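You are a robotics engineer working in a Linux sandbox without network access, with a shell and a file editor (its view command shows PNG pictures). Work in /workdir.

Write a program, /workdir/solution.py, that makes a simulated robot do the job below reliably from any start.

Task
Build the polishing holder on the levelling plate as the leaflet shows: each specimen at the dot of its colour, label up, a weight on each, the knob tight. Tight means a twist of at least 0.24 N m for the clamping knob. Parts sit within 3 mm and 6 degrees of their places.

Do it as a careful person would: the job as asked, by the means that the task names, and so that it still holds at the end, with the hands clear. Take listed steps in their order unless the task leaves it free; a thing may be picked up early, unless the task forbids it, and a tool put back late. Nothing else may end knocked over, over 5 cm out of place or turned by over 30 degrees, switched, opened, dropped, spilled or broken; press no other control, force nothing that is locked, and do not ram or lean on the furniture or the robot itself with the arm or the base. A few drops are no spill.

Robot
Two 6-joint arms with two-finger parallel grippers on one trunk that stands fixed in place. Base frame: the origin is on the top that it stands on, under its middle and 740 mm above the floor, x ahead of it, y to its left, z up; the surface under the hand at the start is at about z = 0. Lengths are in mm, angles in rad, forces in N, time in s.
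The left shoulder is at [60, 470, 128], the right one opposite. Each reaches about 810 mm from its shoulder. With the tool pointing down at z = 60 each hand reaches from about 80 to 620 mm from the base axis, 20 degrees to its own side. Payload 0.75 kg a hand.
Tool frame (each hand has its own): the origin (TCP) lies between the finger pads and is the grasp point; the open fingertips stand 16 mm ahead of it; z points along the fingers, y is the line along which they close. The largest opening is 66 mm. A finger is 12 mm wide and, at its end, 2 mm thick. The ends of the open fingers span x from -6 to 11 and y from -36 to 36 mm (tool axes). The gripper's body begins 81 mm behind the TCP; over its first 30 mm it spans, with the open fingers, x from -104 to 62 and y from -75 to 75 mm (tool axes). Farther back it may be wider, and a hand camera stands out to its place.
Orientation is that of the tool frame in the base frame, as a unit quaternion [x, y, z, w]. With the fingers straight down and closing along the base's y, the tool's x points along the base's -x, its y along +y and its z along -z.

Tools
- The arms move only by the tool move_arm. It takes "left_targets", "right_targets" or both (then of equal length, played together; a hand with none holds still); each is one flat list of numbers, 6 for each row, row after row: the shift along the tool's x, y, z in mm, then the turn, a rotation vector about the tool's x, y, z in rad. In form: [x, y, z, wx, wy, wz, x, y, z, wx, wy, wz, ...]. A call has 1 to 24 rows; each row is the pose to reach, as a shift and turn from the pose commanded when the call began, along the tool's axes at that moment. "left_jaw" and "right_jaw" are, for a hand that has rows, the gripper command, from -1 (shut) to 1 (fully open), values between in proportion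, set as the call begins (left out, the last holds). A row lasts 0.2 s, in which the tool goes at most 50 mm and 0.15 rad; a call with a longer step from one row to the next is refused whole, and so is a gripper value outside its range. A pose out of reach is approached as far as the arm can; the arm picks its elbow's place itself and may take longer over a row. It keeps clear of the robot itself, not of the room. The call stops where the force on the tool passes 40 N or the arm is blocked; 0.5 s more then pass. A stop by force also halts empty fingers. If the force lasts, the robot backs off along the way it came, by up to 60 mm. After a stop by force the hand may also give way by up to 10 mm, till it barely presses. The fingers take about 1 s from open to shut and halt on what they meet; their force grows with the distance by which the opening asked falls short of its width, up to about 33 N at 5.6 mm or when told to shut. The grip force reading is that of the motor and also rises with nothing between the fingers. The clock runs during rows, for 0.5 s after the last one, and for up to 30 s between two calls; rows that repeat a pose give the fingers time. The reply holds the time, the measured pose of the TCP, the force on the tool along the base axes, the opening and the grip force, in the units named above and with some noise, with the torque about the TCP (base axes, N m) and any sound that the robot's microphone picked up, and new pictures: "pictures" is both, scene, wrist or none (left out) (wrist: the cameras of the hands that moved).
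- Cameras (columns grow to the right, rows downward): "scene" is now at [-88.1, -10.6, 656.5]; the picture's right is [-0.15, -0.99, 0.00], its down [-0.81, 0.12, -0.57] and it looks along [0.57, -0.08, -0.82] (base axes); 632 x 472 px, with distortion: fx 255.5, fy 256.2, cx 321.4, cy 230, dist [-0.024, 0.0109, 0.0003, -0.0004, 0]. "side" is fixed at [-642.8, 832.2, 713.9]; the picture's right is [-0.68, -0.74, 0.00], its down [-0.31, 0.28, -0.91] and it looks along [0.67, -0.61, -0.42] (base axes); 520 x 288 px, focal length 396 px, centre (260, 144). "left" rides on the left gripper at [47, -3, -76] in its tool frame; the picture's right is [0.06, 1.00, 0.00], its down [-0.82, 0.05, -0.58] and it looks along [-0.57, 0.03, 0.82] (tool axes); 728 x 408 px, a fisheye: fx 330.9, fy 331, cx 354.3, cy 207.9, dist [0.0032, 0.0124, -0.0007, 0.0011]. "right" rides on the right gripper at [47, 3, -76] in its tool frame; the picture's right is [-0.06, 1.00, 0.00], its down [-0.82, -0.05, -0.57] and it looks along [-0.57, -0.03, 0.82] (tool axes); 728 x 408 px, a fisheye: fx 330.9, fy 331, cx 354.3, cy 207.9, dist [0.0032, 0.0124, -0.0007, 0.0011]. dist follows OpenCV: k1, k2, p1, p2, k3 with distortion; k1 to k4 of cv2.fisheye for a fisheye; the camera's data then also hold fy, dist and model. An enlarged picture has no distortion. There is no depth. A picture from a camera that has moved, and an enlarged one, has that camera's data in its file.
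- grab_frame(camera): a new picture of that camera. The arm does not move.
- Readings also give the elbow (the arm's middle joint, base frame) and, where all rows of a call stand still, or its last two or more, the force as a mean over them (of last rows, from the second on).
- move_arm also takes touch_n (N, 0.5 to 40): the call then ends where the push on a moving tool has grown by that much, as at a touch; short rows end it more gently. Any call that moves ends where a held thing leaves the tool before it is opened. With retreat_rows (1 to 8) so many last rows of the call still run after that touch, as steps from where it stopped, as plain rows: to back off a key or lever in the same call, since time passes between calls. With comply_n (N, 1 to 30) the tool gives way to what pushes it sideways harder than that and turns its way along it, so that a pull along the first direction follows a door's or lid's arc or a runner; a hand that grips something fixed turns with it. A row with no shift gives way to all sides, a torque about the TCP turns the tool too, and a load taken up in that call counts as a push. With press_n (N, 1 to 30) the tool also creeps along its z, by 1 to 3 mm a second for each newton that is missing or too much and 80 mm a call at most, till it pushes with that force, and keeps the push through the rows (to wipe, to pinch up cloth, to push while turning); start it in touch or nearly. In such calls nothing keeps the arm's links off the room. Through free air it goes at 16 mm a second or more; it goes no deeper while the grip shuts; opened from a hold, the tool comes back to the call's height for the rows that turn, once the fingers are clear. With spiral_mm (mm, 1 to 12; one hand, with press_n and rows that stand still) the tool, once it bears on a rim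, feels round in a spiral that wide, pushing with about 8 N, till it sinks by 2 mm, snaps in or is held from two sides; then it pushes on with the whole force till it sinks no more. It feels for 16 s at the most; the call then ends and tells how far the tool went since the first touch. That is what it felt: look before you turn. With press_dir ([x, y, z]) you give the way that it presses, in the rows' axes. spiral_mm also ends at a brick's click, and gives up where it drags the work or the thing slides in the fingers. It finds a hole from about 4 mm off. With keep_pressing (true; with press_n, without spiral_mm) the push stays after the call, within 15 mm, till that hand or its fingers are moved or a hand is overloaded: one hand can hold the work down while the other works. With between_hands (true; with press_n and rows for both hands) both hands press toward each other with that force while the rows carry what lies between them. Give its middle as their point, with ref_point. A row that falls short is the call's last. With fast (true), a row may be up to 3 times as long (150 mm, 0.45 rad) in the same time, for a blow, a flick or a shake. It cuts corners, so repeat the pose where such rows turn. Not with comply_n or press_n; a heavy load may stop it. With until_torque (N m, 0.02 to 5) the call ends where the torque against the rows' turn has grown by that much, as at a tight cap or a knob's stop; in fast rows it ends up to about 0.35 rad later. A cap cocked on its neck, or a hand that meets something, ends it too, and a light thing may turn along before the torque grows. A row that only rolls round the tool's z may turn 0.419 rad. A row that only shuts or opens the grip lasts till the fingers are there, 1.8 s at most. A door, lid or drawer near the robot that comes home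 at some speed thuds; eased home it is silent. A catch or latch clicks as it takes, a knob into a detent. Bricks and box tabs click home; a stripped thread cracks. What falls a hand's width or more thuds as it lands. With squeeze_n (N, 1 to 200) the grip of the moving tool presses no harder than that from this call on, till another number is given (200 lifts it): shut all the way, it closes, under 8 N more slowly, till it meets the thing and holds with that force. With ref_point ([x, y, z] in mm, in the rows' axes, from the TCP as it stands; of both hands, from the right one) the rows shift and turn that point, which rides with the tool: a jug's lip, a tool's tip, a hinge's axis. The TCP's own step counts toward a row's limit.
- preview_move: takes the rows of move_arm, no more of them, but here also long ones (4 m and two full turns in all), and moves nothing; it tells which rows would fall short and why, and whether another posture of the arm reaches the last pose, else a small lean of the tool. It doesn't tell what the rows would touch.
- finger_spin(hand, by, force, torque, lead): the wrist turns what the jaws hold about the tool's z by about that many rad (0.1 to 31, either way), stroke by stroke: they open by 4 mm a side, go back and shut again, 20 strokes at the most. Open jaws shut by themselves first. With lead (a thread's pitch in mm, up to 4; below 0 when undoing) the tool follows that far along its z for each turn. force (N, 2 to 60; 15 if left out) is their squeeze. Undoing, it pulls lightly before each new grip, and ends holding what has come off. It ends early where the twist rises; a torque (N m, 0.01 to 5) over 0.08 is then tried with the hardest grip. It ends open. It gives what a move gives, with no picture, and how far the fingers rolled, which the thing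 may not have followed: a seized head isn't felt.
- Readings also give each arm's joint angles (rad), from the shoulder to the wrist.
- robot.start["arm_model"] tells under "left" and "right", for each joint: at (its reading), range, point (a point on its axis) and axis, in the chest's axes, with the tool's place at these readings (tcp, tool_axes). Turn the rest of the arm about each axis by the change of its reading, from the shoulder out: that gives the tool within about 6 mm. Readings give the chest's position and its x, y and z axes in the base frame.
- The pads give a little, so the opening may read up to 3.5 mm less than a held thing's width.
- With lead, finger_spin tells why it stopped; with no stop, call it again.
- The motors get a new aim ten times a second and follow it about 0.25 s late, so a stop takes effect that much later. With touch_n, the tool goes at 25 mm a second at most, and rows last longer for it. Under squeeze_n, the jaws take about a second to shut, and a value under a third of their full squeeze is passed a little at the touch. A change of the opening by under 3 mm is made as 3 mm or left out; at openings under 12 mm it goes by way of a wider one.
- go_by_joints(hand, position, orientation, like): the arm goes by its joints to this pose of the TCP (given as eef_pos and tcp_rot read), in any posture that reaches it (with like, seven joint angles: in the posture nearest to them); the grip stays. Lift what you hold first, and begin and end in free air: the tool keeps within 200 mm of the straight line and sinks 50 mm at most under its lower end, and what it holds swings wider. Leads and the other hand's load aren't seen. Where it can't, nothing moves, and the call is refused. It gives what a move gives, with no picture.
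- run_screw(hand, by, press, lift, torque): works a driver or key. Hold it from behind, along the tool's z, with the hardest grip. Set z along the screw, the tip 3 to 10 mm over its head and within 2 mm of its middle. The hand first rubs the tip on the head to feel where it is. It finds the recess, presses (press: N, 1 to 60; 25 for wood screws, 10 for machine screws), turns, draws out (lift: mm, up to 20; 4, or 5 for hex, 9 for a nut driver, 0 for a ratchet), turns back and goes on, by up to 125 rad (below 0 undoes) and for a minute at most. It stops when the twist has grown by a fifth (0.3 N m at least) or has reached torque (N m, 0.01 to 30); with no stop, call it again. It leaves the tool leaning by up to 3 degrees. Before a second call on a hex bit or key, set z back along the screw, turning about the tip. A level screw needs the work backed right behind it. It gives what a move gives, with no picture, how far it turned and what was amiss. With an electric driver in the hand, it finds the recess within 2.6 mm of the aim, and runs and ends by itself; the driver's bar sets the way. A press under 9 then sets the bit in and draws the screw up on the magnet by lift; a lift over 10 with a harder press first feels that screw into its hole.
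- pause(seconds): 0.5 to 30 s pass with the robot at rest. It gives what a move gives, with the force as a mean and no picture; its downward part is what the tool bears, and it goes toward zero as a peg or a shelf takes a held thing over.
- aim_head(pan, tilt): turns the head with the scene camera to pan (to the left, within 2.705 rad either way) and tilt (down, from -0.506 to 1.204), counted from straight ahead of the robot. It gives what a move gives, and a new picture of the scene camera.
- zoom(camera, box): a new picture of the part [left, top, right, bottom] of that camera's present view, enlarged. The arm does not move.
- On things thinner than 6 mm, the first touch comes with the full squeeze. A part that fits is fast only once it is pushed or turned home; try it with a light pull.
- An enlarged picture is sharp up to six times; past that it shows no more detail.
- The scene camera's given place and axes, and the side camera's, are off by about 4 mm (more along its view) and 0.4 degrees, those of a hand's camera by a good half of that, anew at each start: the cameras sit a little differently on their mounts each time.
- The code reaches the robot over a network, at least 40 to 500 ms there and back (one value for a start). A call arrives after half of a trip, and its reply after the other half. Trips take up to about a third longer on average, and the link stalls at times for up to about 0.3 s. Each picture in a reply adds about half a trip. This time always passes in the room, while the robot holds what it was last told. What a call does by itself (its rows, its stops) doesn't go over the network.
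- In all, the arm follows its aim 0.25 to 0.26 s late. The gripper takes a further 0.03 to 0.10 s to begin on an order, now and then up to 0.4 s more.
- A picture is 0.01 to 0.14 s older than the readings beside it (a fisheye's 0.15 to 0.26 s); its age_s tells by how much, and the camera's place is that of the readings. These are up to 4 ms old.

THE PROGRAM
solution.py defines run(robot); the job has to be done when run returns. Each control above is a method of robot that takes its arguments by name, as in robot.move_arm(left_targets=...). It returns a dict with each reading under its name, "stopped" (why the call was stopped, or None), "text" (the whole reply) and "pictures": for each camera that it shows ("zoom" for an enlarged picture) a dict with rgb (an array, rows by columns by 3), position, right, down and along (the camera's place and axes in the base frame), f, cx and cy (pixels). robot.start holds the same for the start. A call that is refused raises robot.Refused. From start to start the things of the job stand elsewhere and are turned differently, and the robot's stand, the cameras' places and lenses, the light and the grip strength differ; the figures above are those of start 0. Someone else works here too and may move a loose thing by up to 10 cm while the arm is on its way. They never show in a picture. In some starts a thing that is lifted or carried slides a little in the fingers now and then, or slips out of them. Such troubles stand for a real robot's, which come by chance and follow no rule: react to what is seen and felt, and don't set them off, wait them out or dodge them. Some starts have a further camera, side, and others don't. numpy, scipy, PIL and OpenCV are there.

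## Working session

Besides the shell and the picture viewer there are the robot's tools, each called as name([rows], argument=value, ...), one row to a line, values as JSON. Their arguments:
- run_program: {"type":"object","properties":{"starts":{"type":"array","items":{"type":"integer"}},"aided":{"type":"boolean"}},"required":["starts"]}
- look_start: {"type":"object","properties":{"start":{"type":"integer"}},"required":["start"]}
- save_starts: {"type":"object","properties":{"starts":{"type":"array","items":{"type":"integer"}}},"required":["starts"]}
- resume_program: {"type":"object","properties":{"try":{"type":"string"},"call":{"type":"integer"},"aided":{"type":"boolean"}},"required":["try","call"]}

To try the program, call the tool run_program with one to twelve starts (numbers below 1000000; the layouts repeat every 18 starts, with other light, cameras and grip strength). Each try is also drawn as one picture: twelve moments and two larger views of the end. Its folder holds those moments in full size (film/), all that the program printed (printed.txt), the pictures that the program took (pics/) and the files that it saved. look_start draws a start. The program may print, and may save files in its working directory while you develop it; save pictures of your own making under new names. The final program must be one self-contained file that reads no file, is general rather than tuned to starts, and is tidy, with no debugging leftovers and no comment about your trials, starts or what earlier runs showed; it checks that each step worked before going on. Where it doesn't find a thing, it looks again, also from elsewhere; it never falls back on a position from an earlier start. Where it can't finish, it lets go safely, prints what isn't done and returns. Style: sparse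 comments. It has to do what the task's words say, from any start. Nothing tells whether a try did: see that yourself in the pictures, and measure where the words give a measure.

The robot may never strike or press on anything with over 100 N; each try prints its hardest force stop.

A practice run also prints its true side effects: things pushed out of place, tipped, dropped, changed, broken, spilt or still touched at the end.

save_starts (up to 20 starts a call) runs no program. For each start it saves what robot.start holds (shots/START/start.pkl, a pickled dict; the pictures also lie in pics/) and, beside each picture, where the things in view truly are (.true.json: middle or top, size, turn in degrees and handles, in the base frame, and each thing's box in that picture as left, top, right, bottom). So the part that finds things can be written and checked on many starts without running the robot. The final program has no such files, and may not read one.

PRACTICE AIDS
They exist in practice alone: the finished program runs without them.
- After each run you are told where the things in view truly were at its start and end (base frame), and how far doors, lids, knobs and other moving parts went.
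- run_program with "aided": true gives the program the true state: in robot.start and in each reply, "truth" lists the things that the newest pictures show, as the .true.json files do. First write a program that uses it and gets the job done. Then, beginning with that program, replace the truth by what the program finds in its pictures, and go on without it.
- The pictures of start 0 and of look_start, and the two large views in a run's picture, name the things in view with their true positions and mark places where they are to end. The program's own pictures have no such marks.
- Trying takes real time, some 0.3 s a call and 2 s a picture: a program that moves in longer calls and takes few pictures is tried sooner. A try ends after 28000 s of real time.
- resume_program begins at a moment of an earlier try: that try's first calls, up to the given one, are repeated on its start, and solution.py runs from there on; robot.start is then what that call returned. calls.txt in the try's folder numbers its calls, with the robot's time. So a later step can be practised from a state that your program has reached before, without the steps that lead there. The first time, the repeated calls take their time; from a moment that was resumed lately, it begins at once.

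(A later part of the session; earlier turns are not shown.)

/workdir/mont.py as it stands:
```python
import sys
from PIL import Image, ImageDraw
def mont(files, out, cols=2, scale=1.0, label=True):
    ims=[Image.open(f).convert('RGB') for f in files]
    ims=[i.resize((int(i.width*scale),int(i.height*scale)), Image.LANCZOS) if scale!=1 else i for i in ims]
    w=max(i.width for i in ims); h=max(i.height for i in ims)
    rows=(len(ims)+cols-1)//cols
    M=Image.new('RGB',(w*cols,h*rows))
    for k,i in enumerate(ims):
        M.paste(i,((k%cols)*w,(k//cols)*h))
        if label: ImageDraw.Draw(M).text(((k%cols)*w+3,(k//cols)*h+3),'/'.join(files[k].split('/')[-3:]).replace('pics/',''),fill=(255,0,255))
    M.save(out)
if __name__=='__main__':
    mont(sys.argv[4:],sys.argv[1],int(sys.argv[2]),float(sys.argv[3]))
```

View /workdir/v/a.png

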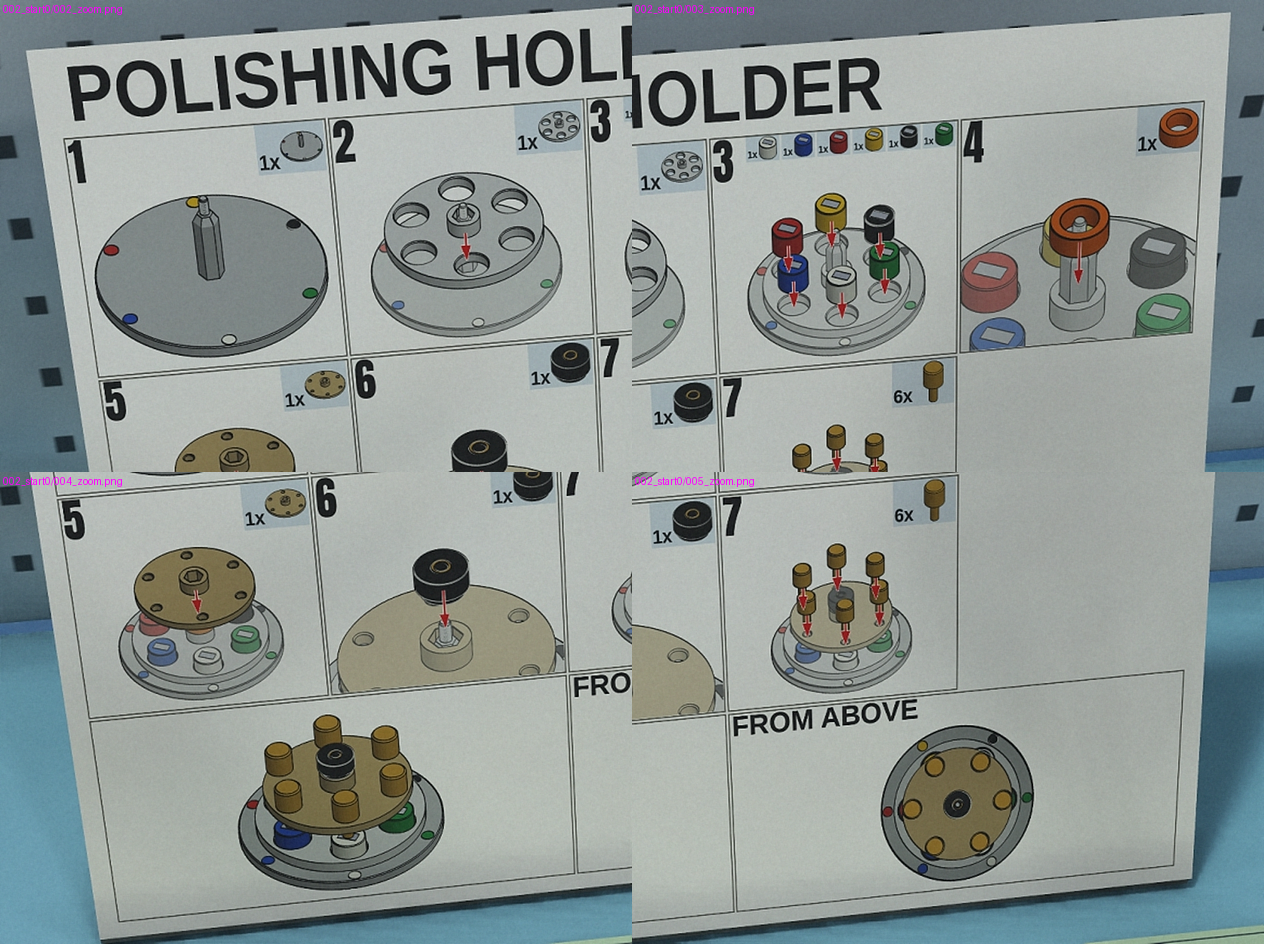

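View /workdir/v/b.png

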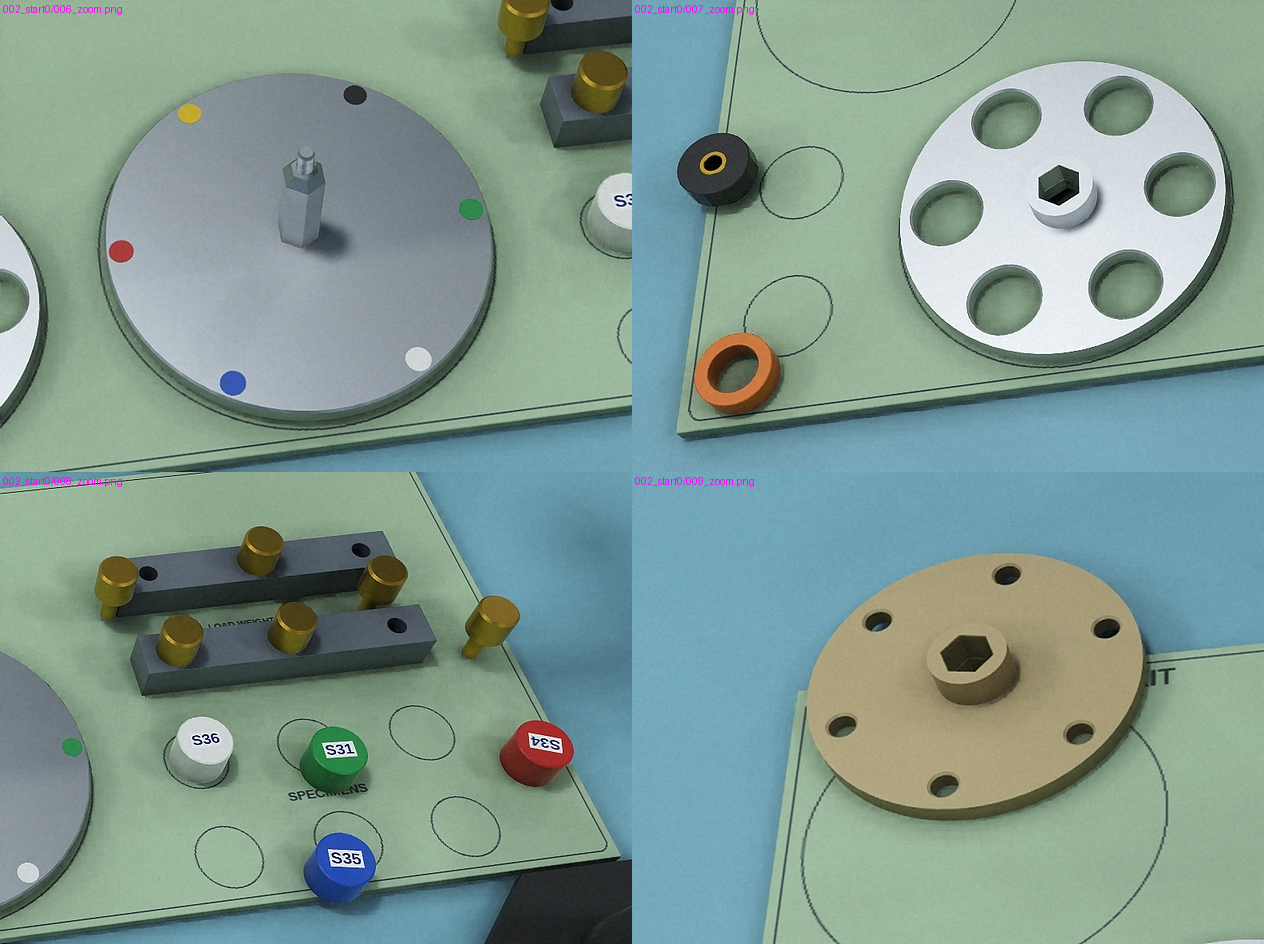

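```bash
cd /workdir; python3 mont.py v/a.png 3 1 $(for i in 1 2 3 4 5 6 7 8 9; do echo shots/$i/pics/000_scene.png; done); python3 mont.py v/b.png 3 1 $(for i in 10 11 12 13 14 15 16 17; do echo shots/$i/pics/000_scene.png; done)
python3 - <<'E'
import json,pickle,glob
for i in range(18):
    s=pickle.load(open(f'shots/{i}/start.pkl','rb'))
    th={}
    for f in glob.glob(f'shots/{i}/pics/*.true.json'):
        for t in json.load(open(f))['things']:
            th[(t['name'],tuple(t['centre']))]=t
    print(i, list(s['pictures']), s['left_eef_pos'], s['right_eef_pos'], s['head pan, tilt'], s['chest position'], s['pictures']['scene']['position'])
    print('   ', '; '.join(f"{k[0].replace(' specimen','').replace('load weight','w')} {int(k[1][0])},{int(k[1][1])},{int(k[1][2])} y{int(t['yaw'])}"+(f" t{t['tilt']}" if t['tilt'] else '') for k,t in sorted(th.items())))
    print('   ', sorted({(k[0][-8:],tuple(t['size'])) for k,t in th.items()}) if i<3 else hash(str(sorted({(k[0][-8:],tuple(t['size'])) for k,t in th.items()})))%1000)
E
```

```text
0 ['scene', 'right', 'left', 'side'] [395.5, 471.3, 203.7] [341.1, -386.5, 317.4] [-0.147, 0.962] [-0.2, 0.2, 128.0] [-88.1 -10.6 656.5]
    black 66,-125,12 y-125; blue 175,-323,20 y-101; clamping knob 291,262,17 y83; green 241,-344,20 y-94; guide disc 476,194,19 y-10; w 309,-462,31 y-19; w 320,-340,32 y-90; w 320,-270,32 y-90; w 348,-408,31 y-169; w 369,-244,32 y12 t1; w 380,-340,32 y-90; red 229,-463,20 y69; spacer ring 187,243,14 y102; specimen disc 253,95,20 y-90; white 258,-270,20 y-90; yellow 94,-267,12 y-125
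    [('cer ring', (34.0, 32.0, 12.0)), ('d weight', (24.0, 24.0, 46.0)), ('ide disc', (136.0, 136.0, 22.0)), ('ing knob', (34.0, 32.0, 18.0)), ('men disc', (156.0, 156.0, 24.0)), ('specimen', (32.0, 32.0, 24.0))]
1 ['scene', 'right', 'left', 'side'] [395.4, 470.7, 203.7] [267.2, -322.2, 337.9] [-0.141, 0.974] [0.1, 0.1, 128.1] [-88.8 -10.2 655.6]
    black 100,-234,12 y-4; blue 152,-355,16 y152 t18; clamping knob 294,237,17 y-139; green 258,-340,20 y-90; guide disc 447,237,19 y128; w 320,-410,32 y-90; w 320,-340,32 y-90; w 320,-270,32 y-90; w 380,-410,32 y-90; w 397,-162,31 y177; w 418,-337,31 y-19; red 258,-410,20 y-90; spacer ring 209,257,14 y81; specimen disc 253,95,20 y-90; white 258,-270,20 y-90; yellow 242,-469,20 y-132
    [('cer ring', (34.0, 32.0, 12.0)), ('d weight', (24.0, 24.0, 46.0)), ('ide disc', (136.0, 136.0, 22.0)), ('ing knob', (34.0, 32.0, 18.0)), ('men disc', (156.0, 156.0, 24.0)), ('specimen', (32.0, 32.0, 24.0))]
2 ['scene', 'right', 'left', 'side'] [351.6, 38.8, 223.0] [415.4, -301.7, 221.8] [0.045, 1.148] [0.2, 0.1, 128.1] [-99.8   2.8 644.1]
    black 118,-156,12 y150; blue 88,-244,12 y32; clamping knob 274,380,14 y136 t23; green 225,-238,20 y-168; guide disc 435,311,19 y-120; w 320,-310,32 y-90; w 320,-240,32 y-90; w 320,-170,32 y-90; w 360,-386,31 y-114; w 380,-170,32 y-90; w 462,-264,31 y-57 t180; red 295,-377,20 y-88; spacer ring 213,349,14 y31; specimen disc 210,189,20 y-92; white 274,-161,20 y75; yellow 205,-383,20 y104
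    [('cer ring', (34.0, 32.0, 12.0)), ('d weight', (24.0, 24.0, 46.0)), ('ide disc', (136.0, 136.0, 22.0)), ('ing knob', (34.0, 32.0, 18.0)), ('men disc', (156.0, 156.0, 24.0)), ('specimen', (32.0, 32.0, 24.0))]
3 ['scene', 'right', 'left', 'side'] [395.7, 469.4, 203.4] [286.0, -343.7, 352.8] [-0.162, 1.089] [0.0, -0.1, 127.8] [-96.4 -10.5 647.7]
    black 177,-190,20 y-58; blue 189,-271,20 y12; clamping knob 339,181,17 y-78; green 263,-282,20 y92; guide disc 494,270,18 y147 t6; w 311,-431,31 y16; w 320,-290,32 y-90; w 320,-220,32 y-90; w 380,-290,32 y-90; w 460,-355,31 y-127; w 460,-247,31 y159; red 261,-404,20 y-143; spacer ring 230,295,14 y163; specimen disc 213,145,20 y167; white 258,-220,20 y-90; yellow 209,-340,20 y-17
    971
4 ['scene', 'right', 'left', 'side'] [351.0, 35.4, 220.2] [281.0, -214.5, 301.3] [0.099, 1.009] [0.1, 0.1, 128.1] [-90.6   6.9 653. ]
    black 195,-170,20 y-90; blue 195,-267,20 y-91; clamping knob 285,325,17 y-90; green 246,-228,20 y-56; guide disc 462,330,19 y167; w 320,-310,32 y-90; w 320,-240,32 y-90; w 320,-170,32 y-90; w 452,-292,31 y68; w 460,-199,31 y-154; w 466,-347,31 y130; red 254,-384,20 y94; spacer ring 268,376,12 y8 t23; specimen disc 253,195,20 y-90; white 263,-140,20 y106; yellow 200,-357,20 y-163
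    971
5 ['scene', 'right', 'left', 'side'] [286.6, 23.3, 220.4] [306.8, -284.3, 310.7] [0.017, 1.021] [0.0, 0.1, 128.2] [-91.    1.2 652.3]
    black 170,-170,20 y57; blue 154,-261,17 y54 t21; clamping knob 277,376,15 y58 t35; green 254,-259,20 y-19; guide disc 402,327,19 y109; w 320,-240,32 y-90; w 320,-170,32 y-90; w 330,-358,31 y-141; w 399,-370,31 y-80; w 408,-192,31 y63; w 442,-287,31 y-31; red 225,-342,20 y-88; spacer ring 191,361,14 y153; specimen disc 210,197,20 y103; white 258,-170,20 y-90; yellow 176,-386,20 y15
    971
6 ['scene', 'right', 'left', 'side'] [347.6, 58.9, 220.3] [388.8, -363.9, 244.0] [0.033, 1.068] [-0.1, 0.2, 128.1] [-94.2   2.2 649.1]
    black 111,-38,12 y-43; blue 122,-286,12 y-102; clamping knob 244,334,17 y66; green 226,-288,20 y-32; guide disc 461,348,19 y-49; w 316,-134,31 y65; w 320,-240,32 y-90; w 340,-371,31 y98; w 407,-342,31 y70; w 437,-277,31 y-161; w 458,-164,31 y-53 t180; red 276,-360,20 y-56; spacer ring 53,158,6 y-97; specimen disc 253,195,20 y-90; white 266,-172,20 y86; yellow 178,-350,20 y-118
    971
7 ['scene', 'right', 'left', 'side'] [346.3, 65.4, 220.9] [352.4, -221.7, 221.8] [-0.026, 0.97] [-0.3, 0.2, 128.0] [-87.8  -1.9 655.9]
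    black 188,-168,20 y162; blue 46,-169,12 y-76; clamping knob 285,375,17 y-90; green 258,-190,20 y-90; guide disc 471,367,19 y71; w 320,-190,32 y-90; w 320,-120,32 y-90; w 331,-336,31 y-138; w 359,-86,31 y92; w 427,-306,31 y25; w 432,-228,31 y-9; red 216,-350,17 y-60 t22; spacer ring 236,427,12 y-98 t22; specimen disc 212,253,20 y180; white 258,-120,20 y-90; yellow 154,-305,17 y-52 t21
    971
8 ['scene', 'right', 'left', 'side'] [334.5, 110.5, 259.3] [356.1, -216.4, 221.8] [-0.007, 1.075] [0.1, 0.1, 128.2] [-9.460e+01 -5.000e-01  6.486e+02]
    black 144,-161,12 y-85; blue 203,-235,20 y-141; clamping knob 285,375,17 y-90; green 258,-190,20 y-90; guide disc 403,338,19 y-90; w 320,-260,32 y-90; w 320,-190,32 y-90; w 320,-120,32 y-90; w 400,-351,23 y176; w 400,-209,32 y-72 t1; w 434,-121,31 y-135; red 287,-311,20 y-66; spacer ring 109,287,6 y-122; specimen disc 253,245,20 y-90; white 258,-120,20 y-90; yellow 45,-247,12 y-47
    971
9 ['scene', 'right', 'left', 'side'] [287.5, 20.1, 220.2] [391.5, -355.7, 276.0] [-0.019, 1.131] [-0.2, -0.2, 128.0] [-98.5  -1.2 645.1]
    black 77,-169,12 y-50; blue 202,-286,20 y82; clamping knob 285,325,17 y-90; green 258,-240,20 y-90; guide disc 443,351,19 y-158; w 320,-240,32 y-90; w 320,-170,32 y-90; w 338,-375,31 y27; w 380,-240,32 y-90; w 380,-170,32 y-90; w 427,-342,31 y-51; red 226,-396,18 y-146 t33; spacer ring 218,375,12 y138 t24; specimen disc 253,195,20 y-90; white 273,-178,20 y171; yellow 19,-259,12 y-152
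    971
10 ['scene', 'right', 'left', 'side'] [396.5, 470.6, 294.1] [288.1, -419.1, 300.6] [-0.232, 1.161] [-0.2, -0.1, 128.2] [-102.2  -13.7  643.4]
    black 41,-133,12 y-146; blue 190,-290,20 y98; clamping knob 261,257,17 y-44; green 258,-340,20 y-90; guide disc 459,187,19 y94; w 280,-293,20 y143 t90; w 294,-393,31 y48; w 320,-340,32 y-90; w 380,-340,32 y-90; w 408,-213,31 y71; w 422,-405,31 y109; red 276,-463,20 y-55; spacer ring 335,281,11 y-98 t18; specimen disc 253,95,20 y-90; white 252,-269,20 y-91; yellow 14,-284,12 y163
    971
11 ['scene', 'right', 'left', 'side'] [345.8, 68.8, 220.4] [402.6, -361.2, 245.2] [0.103, 1.154] [-0.1, 0.1, 127.9] [-100.6    6.1  643.6]
    black 151,-153,16 y10 t18; blue 62,-215,12 y-51; clamping knob 269,342,17 y-67; green 258,-240,20 y-90; guide disc 438,362,19 y-1; w 303,-345,31 y156; w 320,-240,32 y-90; w 320,-170,32 y-90; w 348,-350,31 y70; w 406,-180,31 y-122; w 415,-256,31 y-48; red 258,-310,20 y-90; spacer ring 5,140,6 y-19; specimen disc 253,195,20 y-90; white 222,-181,20 y25; yellow 27,-282,12 y-153
    971
12 ['scene', 'right', 'left', 'side'] [345.8, 66.0, 244.9] [278.8, -217.6, 292.9] [0.141, 1.126] [0.1, 0.1, 127.8] [-98.7   8.6 645.4]
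    black 122,-115,12 y-69; blue 36,-81,12 y100; clamping knob 283,367,17 y-148; green 219,-245,20 y52; guide disc 403,288,19 y-90; w 286,-356,31 y168; w 320,-240,32 y-90; w 320,-170,32 y-90; w 380,-310,32 y-90; w 380,-240,32 y-90; w 498,-161,12 y-158 t90; red 216,-336,20 y-72; spacer ring 6,266,6 y-121; specimen disc 253,195,20 y-90; white 202,-174,20 y152; yellow 47,-271,12 y-173
    971
13 ['scene', 'right', 'left', 'side'] [283.9, 48.0, 265.9] [381.1, -295.0, 254.3] [0.073, 1.031] [-0.1, 0.1, 127.9] [-91.9   5.1 651.6]
    black 41,-115,12 y-70; blue 48,-309,12 y94; clamping knob 325,382,13 y-126 t21; green 258,-240,20 y-90; guide disc 470,328,19 y-82; w 314,-352,31 y-178; w 320,-240,32 y-90; w 320,-170,32 y-90; w 371,-85,31 y173 t180; w 380,-240,32 y-90; w 512,-314,12 y-46 t90; red 258,-310,20 y-90; spacer ring 94,192,6 y-91; specimen disc 253,195,20 y-90; white 258,-170,20 y-90; yellow 236,-361,20 y169
    971
14 ['scene', 'right', 'left', 'side'] [286.9, 22.3, 220.0] [340.6, -241.5, 251.4] [-0.091, 1.136] [0.1, -0.0, 128.1] [-99.2  -5.5 644.8]
    black 72,-148,12 y27; blue 206,-262,20 y104; clamping knob 272,319,17 y142; green 265,-293,20 y-41; guide disc 462,286,19 y-93; w 319,-134,31 y-176; w 320,-240,32 y-90; w 339,-385,31 y-39; w 418,-320,31 y-152; w 431,-211,31 y-25; w 441,-263,31 y53; red 261,-353,20 y61; spacer ring 67,262,6 y19; specimen disc 253,195,20 y-90; white 258,-170,20 y-90; yellow 14,-237,12 y2
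    971
15 ['scene', 'right', 'left', 'side'] [345.7, 69.0, 220.6] [315.0, -274.9, 310.2] [0.07, 0.979] [0.1, -0.0, 127.9] [-88.2   5.  654.7]
    black 66,-56,12 y174; blue 55,-165,12 y-175; clamping knob 296,349,17 y67; green 216,-241,20 y54; guide disc 461,364,19 y-112; w 320,-310,32 y-90; w 320,-240,32 y-90; w 344,-95,33 y15 t153; w 380,-310,32 y-90; w 380,-240,32 y-90; w 472,-137,20 y-23 t90; red 189,-342,20 y9; spacer ring 92,147,6 y-21; specimen disc 253,195,20 y-90; white 258,-170,20 y-90; yellow 99,-291,12 y-73
    971
16 ['scene', 'right', 'left', 'side'] [343.3, 79.9, 220.7] [413.4, -381.8, 222.5] [0.073, 1.07] [-0.1, -0.1, 128.2] [-93.    5.  646.2]
    black 168,-184,20 y32; blue 202,-277,20 y-61; clamping knob 283,350,17 y2; green 258,-240,20 y-90; guide disc 389,220,19 y-6; w 289,-402,23 y-14; w 320,-240,32 y-90; w 320,-170,32 y-90; w 355,-367,31 y129; w 423,-225,31 y-168; w 426,-285,31 y82; red 258,-310,20 y-90; spacer ring 205,374,13 y175 t27; specimen disc 163,201,20 y77 t6; white 261,-144,20 y-60; yellow 192,-354,20 y-177
    971
17 ['scene', 'right', 'left', 'side'] [342.9, 82.2, 243.4] [307.6, -282.6, 299.2] [0.017, 1.115] [-0.1, 0.1, 127.9] [-97.4   1.1 646.1]
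    black 151,-140,16 y-114 t18; blue 99,-228,12 y108; clamping knob 227,355,17 y141; green 218,-228,20 y-177; guide disc 425,343,19 y174; w 315,-365,31 y-17; w 320,-240,32 y-90; w 320,-170,32 y-90; w 380,-240,32 y-90; w 415,-160,31 y-164; w 440,-289,31 y121; red 265,-338,20 y-115; spacer ring 72,220,6 y63; specimen disc 253,195,20 y-90; white 271,-154,20 y87; yellow 195,-310,20 y-90
    971
```

View /workdir/v/a.png

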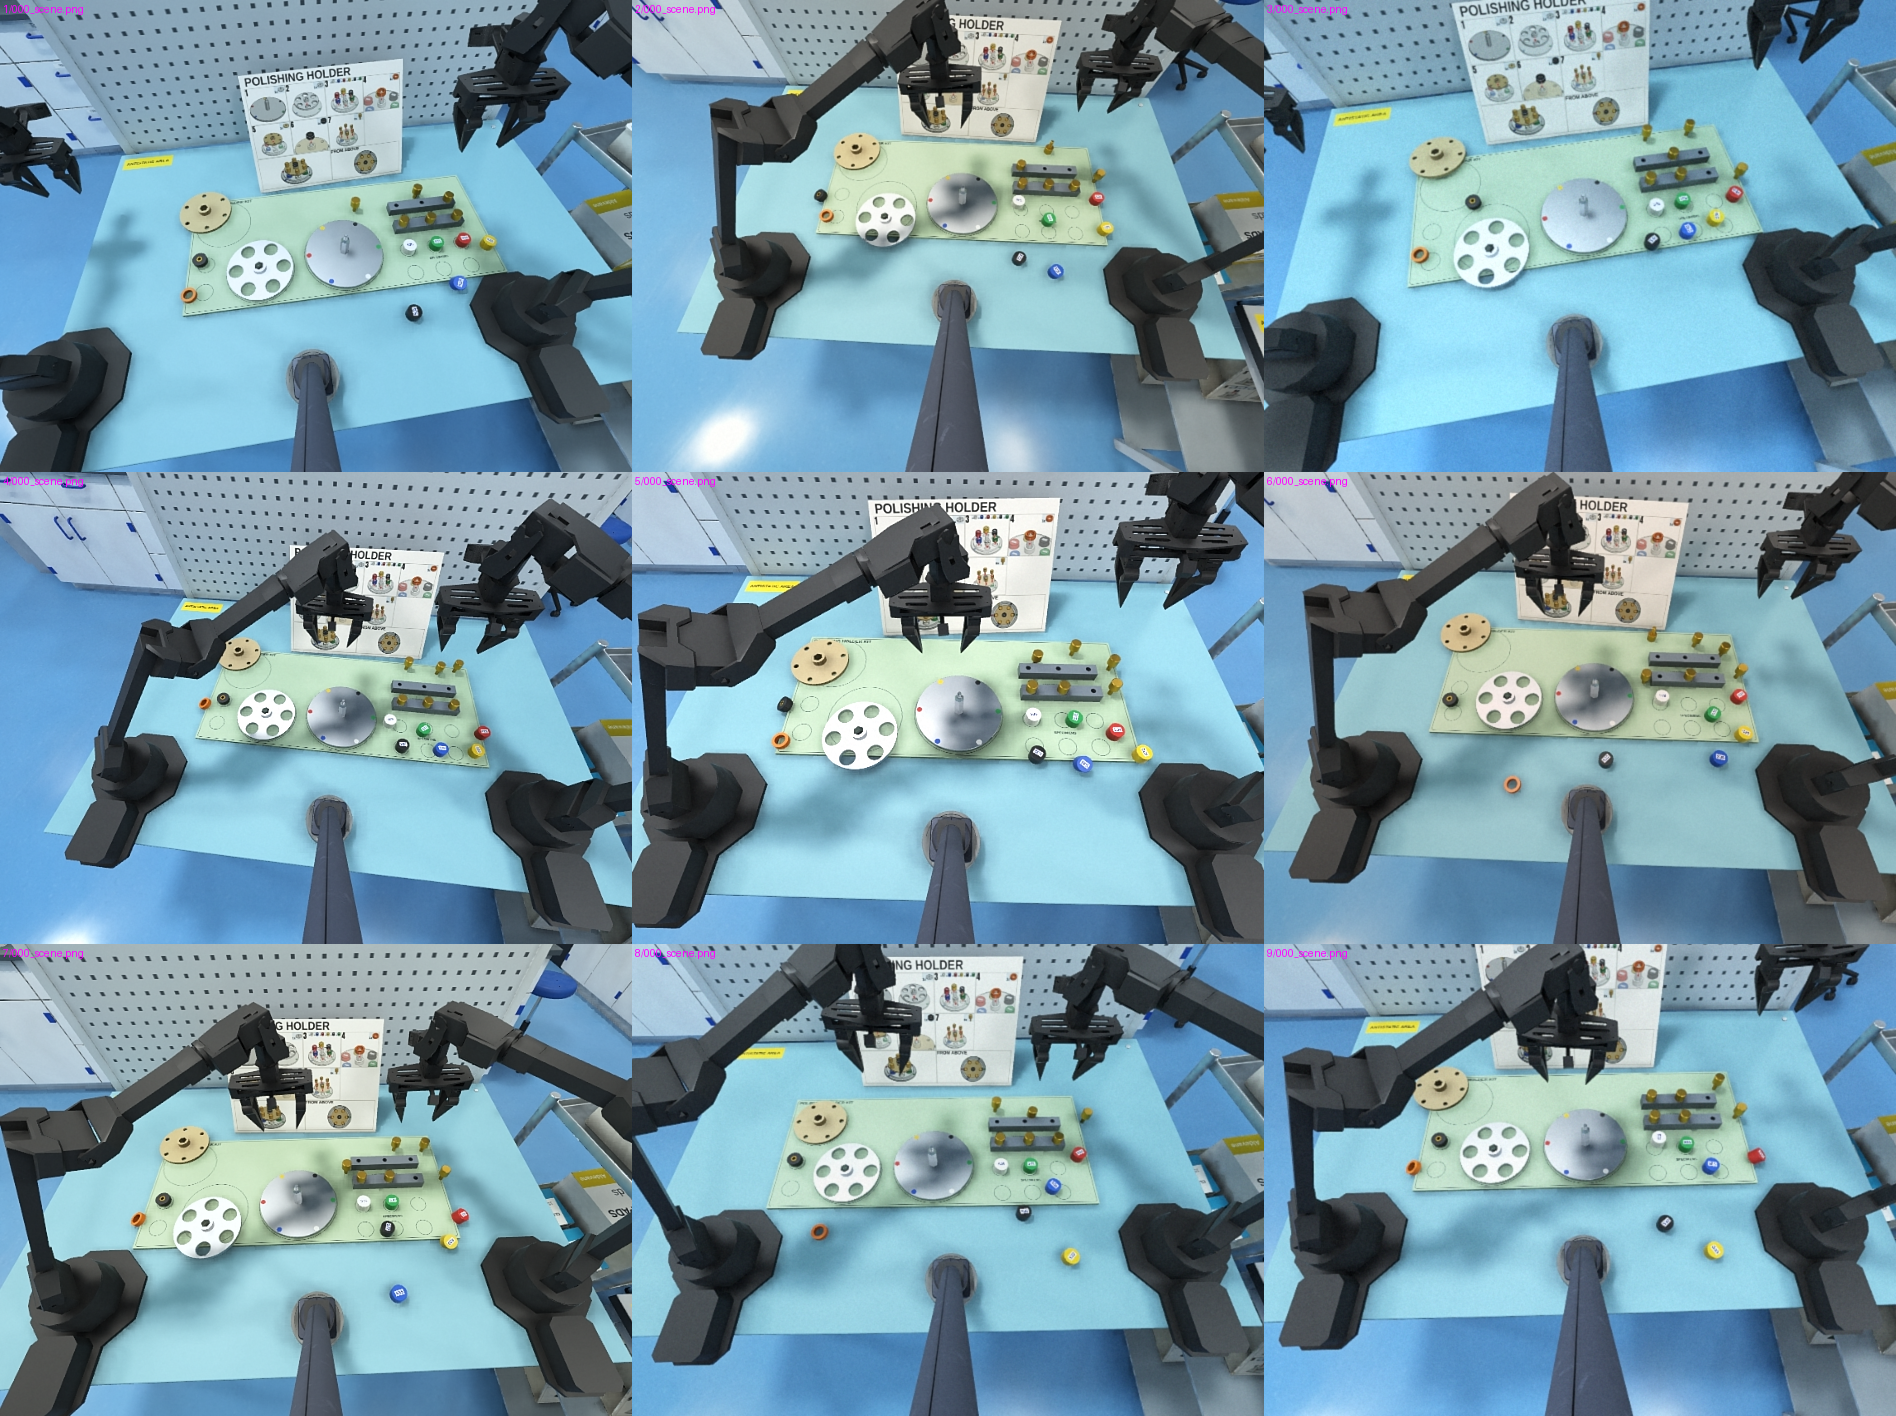

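View /workdir/v/b.png

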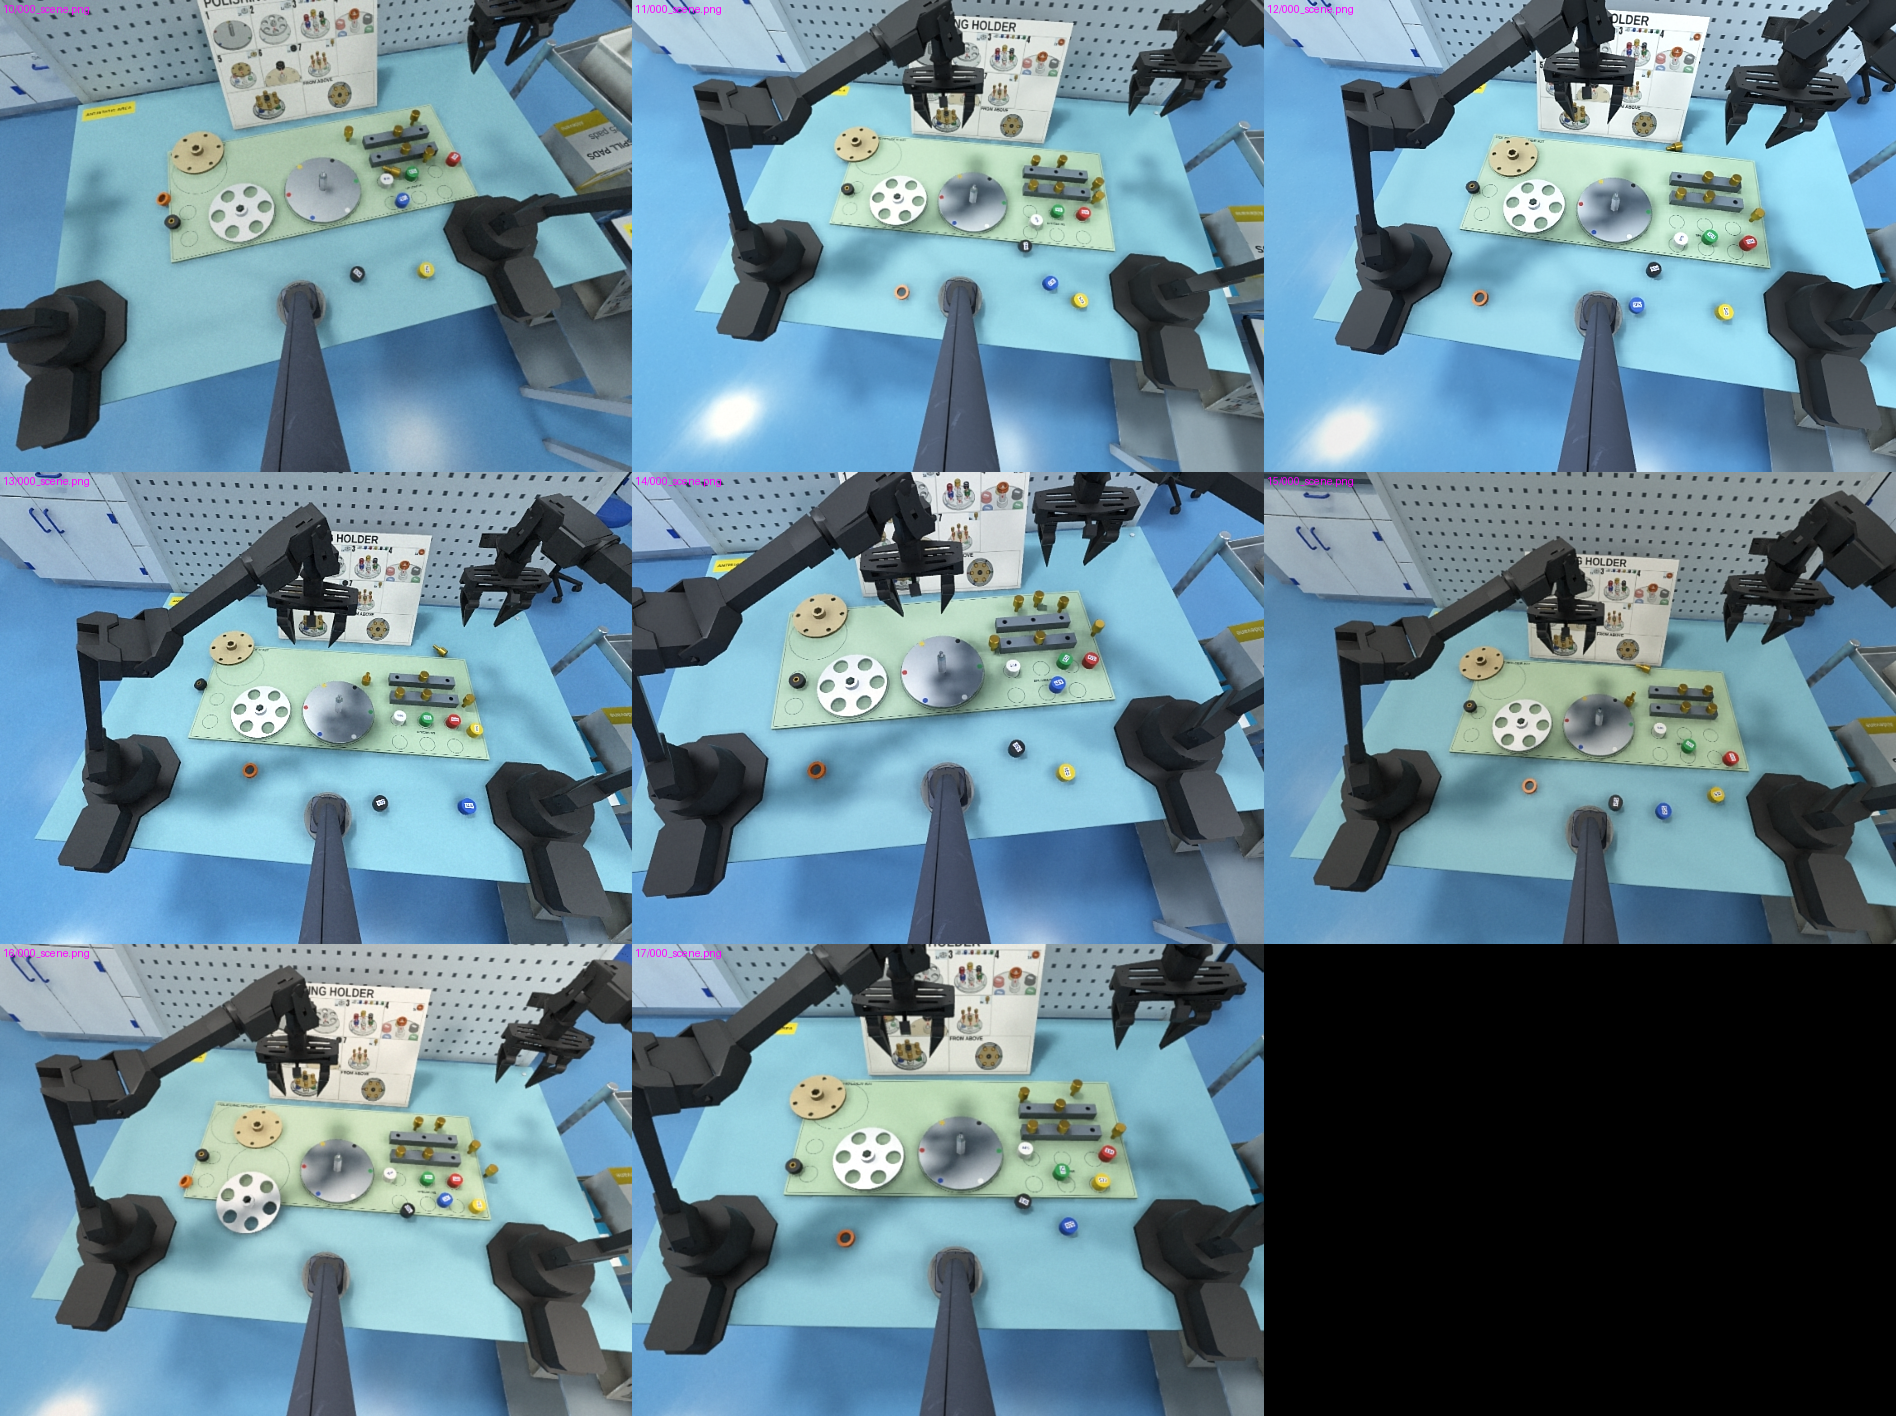

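```bash
cd /workdir
cat > solution.py <<'E'
import numpy as np, pickle, time
from scipy.spatial.transform import Rotation as Rot
def Rz(a): return Rot.from_rotvec([0,0,a]).as_matrix()
DOWN=np.diag([-1.,1,-1])
LOG=[]
def run(robot):
    st={'r':robot.start}
    def note(r,tag,txt=False):
        st['r']=r
        LOG.append((tag,{k:v for k,v in r.items() if k not in('pictures','arm_model')}))
        if txt: print(tag, r['text'].replace('\n',' | '))
        return r
    def pose(h): return np.array(st['r'][h+'_eef_pos']), Rot.from_quat(st['r'][h+'_tcp_rot']).as_matrix()
    cmd={h:pose(h) for h in('left','right')}
    def go(h,p,R,txt=False,step=40,**kw):
        p0,R0=cmd[h]; p=np.array(p,float)
        d=R0.T@(p-p0); w=Rot.from_matrix(R0.T@R).as_rotvec()
        n=int(max(1,np.ceil(np.linalg.norm(d)/step),np.ceil(np.linalg.norm(w)/0.14)))
        rows=[np.r_[d,w]*(i+1)/n for i in range(n)]
        t=time.time()
        r=note(robot.move_arm(**{h+'_targets':[float(x) for x in np.ravel(rows)]},**kw),'go',txt)
        cmd[h]=(p,R)
        q,Q=pose(h)
        print(h,'cmd',p.round(1),'err',(q-p).round(1),np.degrees(Rot.from_matrix(Q@R.T).as_rotvec()).round(2),'F',r[h+'_wrist_force'],'clk',r['clock'],'real %.2f'%(time.time()-t),r['stopped'])
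    go('left',[300,400,200],DOWN,True)
    go('right',[260,-200,200],DOWN)
    go('right',[250,0,160],DOWN,True,pictures='both')
    r=robot.zoom(camera='right',box=[264,20,464,140]); print({k:v for k,v in r['pictures']['zoom'].items() if k!='rgb'})
    r=robot.zoom(camera='right',box=[0,0,728,408]); print({k:v for k,v in r['pictures']['zoom'].items() if k!='rgb'})
    r=robot.zoom(camera='right',box=[500,20,700,140]); print({k:v for k,v in r['pictures']['zoom'].items() if k!='rgb'})
    go('right',[220,0,130],DOWN,pictures='wrist')
    for i in range(8): go('right',[220+i+1,0,130],DOWN)
    for i in range(8): go('right',[228-i-1,0,130],DOWN)
    for i in range(8): go('right',[220,i+1,130],DOWN)
    for i in range(8): go('right',[220,8-i-1,130],DOWN)
    for i in range(8): go('right',[220,0,130+2*(i+1)],DOWN)
    for i in range(8): go('right',[220,0,146-2*(i+1)],DOWN)
    print(note(robot.pause(seconds=2),'p')['text'].replace('\n',' | '))
    go('right',[220,0,130],DOWN,pictures='wrist',right_jaw=-1)
    go('right',[220,0,130],DOWN,pictures='wrist',right_jaw=0)
    print(robot.preview_move(right_targets=[0,300,0,0,0,0]))
    pickle.dump(LOG,open('log.pkl','wb'))
E
```

```text
(no output)
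```

run_program(starts=[4])

```text
start 4: the program ran to its end; ended at 50 s after 59 calls; force stops 0; side effects: none; picture: runs/003_start4/film.png
truly, at the start (base frame, mm): specimen disc middle [253.0, 195.0, 20.0], turned -90.0 degrees; guide disc middle [462.0, 330.0, 19.0], turned 167.0 degrees; spacer ring middle [268.0, 376.0, 12.0], turned 8.0 degrees; green specimen middle [246.0, -228.0, 20.0], turned -56.0 degrees; load weight middle [320.0, -170.0, 32.0], turned -90.0 degrees; black specimen middle [195.0, -170.0, 20.0], turned -90.0 degrees; load weight middle [320.0, -240.0, 32.0], turned -90.0 degrees; yellow specimen middle [200.0, -357.0, 20.0], turned -163.0 degrees; load weight middle [320.0, -310.0, 32.0], turned -90.0 degrees; red specimen middle [254.0, -384.0, 20.0], turned 94.0 degrees; load weight middle [460.0, -199.0, 31.0], turned -154.0 degrees; blue specimen middle [195.0, -267.0, 20.0], turned -91.0 degrees; load weight middle [452.0, -292.0, 31.0], turned 68.0 degrees; white specimen middle [263.0, -140.0, 20.0], turned 106.0 degrees; load weight middle [466.0, -347.0, 31.0], turned 130.0 degrees; clamping knob middle [285.0, 325.0, 17.0], turned -90.0 degrees
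truly, at the end (base frame, mm): specimen disc middle [253.0, 195.0, 20.0], turned -90.0 degrees; guide disc middle [462.0, 330.0, 19.0], turned 167.0 degrees; spacer ring middle [268.0, 376.0, 12.0], turned 8.0 degrees; green specimen middle [246.0, -228.0, 20.0], turned -56.0 degrees; load weight middle [320.0, -170.0, 32.0], turned -90.0 degrees; black specimen middle [195.0, -170.0, 20.0], turned -90.0 degrees; load weight middle [320.0, -240.0, 32.0], turned -90.0 degrees; yellow specimen middle [200.0, -357.0, 20.0], turned -163.0 degrees; load weight middle [320.0, -310.0, 32.0], turned -90.0 degrees; red specimen middle [254.0, -384.0, 20.0], turned 94.0 degrees; load weight middle [460.0, -199.0, 31.0], turned -154.0 degrees; blue specimen middle [195.0, -267.0, 20.0], turned -91.0 degrees; load weight middle [452.0, -292.0, 31.0], turned 68.0 degrees; white specimen middle [263.0, -140.0, 20.0], turned 106.0 degrees; load weight middle [466.0, -347.0, 31.0], turned 130.0 degrees; clamping knob middle [285.0, 325.0, 17.0], turned -90.0 degrees
.   0. 144.] err [ -0.1  -1.2 -12. ] [-1.72  0.34  0.23] F [-0.8, 0.4, -4.0] clk 36.8 real 0.42 None
right cmd [220.   0. 146.] err [  0.   -1.2 -12.5] [-1.83  0.34  0.23] F [0.3, 1.0, -4.0] clk 37.6 real 0.41 None
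right cmd [220.   0. 144.] err [  0.1  -1.1 -10.2] [-1.72  0.34  0.23] F [2.3, 6.5, -0.5] clk 38.4 real 0.60 None
right cmd [220.   0. 142.] err [ 0.4 -0.5 -8. ] [-1.49  0.23  0.23] F [1.8, 3.8, -0.8] clk 39.1 real 0.41 None
right cmd [220.   0. 140.] err [ 0.7  0.4 -6. ] [-1.15  0.11  0.23] F [2.0, 5.8, 0.5] clk 39.9 real 0.42 None
right cmd [220.   0. 138.] err [ 1.   1.5 -4.3] [-0.92  0.    0.23] F [3.5, 9.1, 1.5] clk 40.7 real 0.43 None
right cmd [220.   0. 136.] err [ 0.8  1.4 -4.3] [-0.92  0.    0.23] F [3.2, 7.8, 1.9] clk 41.4 real 0.42 None
right cmd [220.   0. 134.] err [ 0.9  1.4 -4.3] [-0.92  0.    0.23] F [3.2, 8.4, 1.6] clk 42.2 real 0.42 None
right cmd [220.   0. 132.] err [ 0.5  0.6 -4.6] [-1.03  0.    0.23] F [3.2, 8.2, 2.2] clk 43.0 real 0.42 None
right cmd [220.   0. 130.] err [ 0.9  1.3 -3. ] [-0.8   0.    0.23] F [2.4, 7.0, 1.7] clk 43.7 real 0.61 None
clock: 46.3 | left_eef_pos: [297.7, 401.7, 200.0] | left_tcp_rot: [-0.001, 1.0, -0.006, -0.002] | left_wrist_force: [1.1, -1.4, -0.4] | left_mean force: [1.37, -0.65, -0.12] | left_torque: [0.04, 0.0, 0.02] | left_width: 66.1 | left_grip_force: 0.1 | left_joint angles: [0.269, -0.363, 0.0, 2.033, 0.012, 1.473, 0.269] | left_elbow: [10.9, 483.9, 430.0] | right_eef_pos: [220.5, 0.7, 126.0] | right_tcp_rot: [-0.003, 1.0, -0.008, 0.0] | right_wrist_force: [2.5, 6.0, 1.7] | right_mean force: [2.64, 7.01, 1.67] | right_torque: [-0.18, 0.07, 0.04] | right_width: 66.1 | right_grip_force: 0.1 | right_joint angles: [1.244, 0.525, 0.0, 1.154, -0.005, 1.478, 1.239] | right_elbow: [125.0, -279.0, 358.0] | chest position: [0.1, 0.1, 128.1] | chest axes: [[1.0, 0.0, 0.0], [0.0, 1.0, 0.0], [0.0, 0.0, 1.0]] | head pan, tilt: [0.099, 1.009]
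right cmd [220.   0. 130.] err [ 0.9  0.8 -6.6] [-0.69 -0.23 -0.23] F [3.6, 9.1, 1.9] clk 47.9 real 1.47 None
right cmd [220.   0. 130.] err [ 0.7 -0.1 -6.2] [-1.03 -0.11 -0.23] F [-1.9, -6.2, -3.1] clk 49.9 real 1.60 None
{'stopped': None, 'text': 'right hand would fall short: row 1 (row 1: the arm is stretched; short by 224.0 mm and 0.0 rad; no clear posture reaches the last pose from here)', 'right hand would fall short': 'row 1 (row 1: the arm is stretched; short by 224.0 mm and 0.0 rad; no clear posture reaches the last pose from here)', 'pictures': {}}
```

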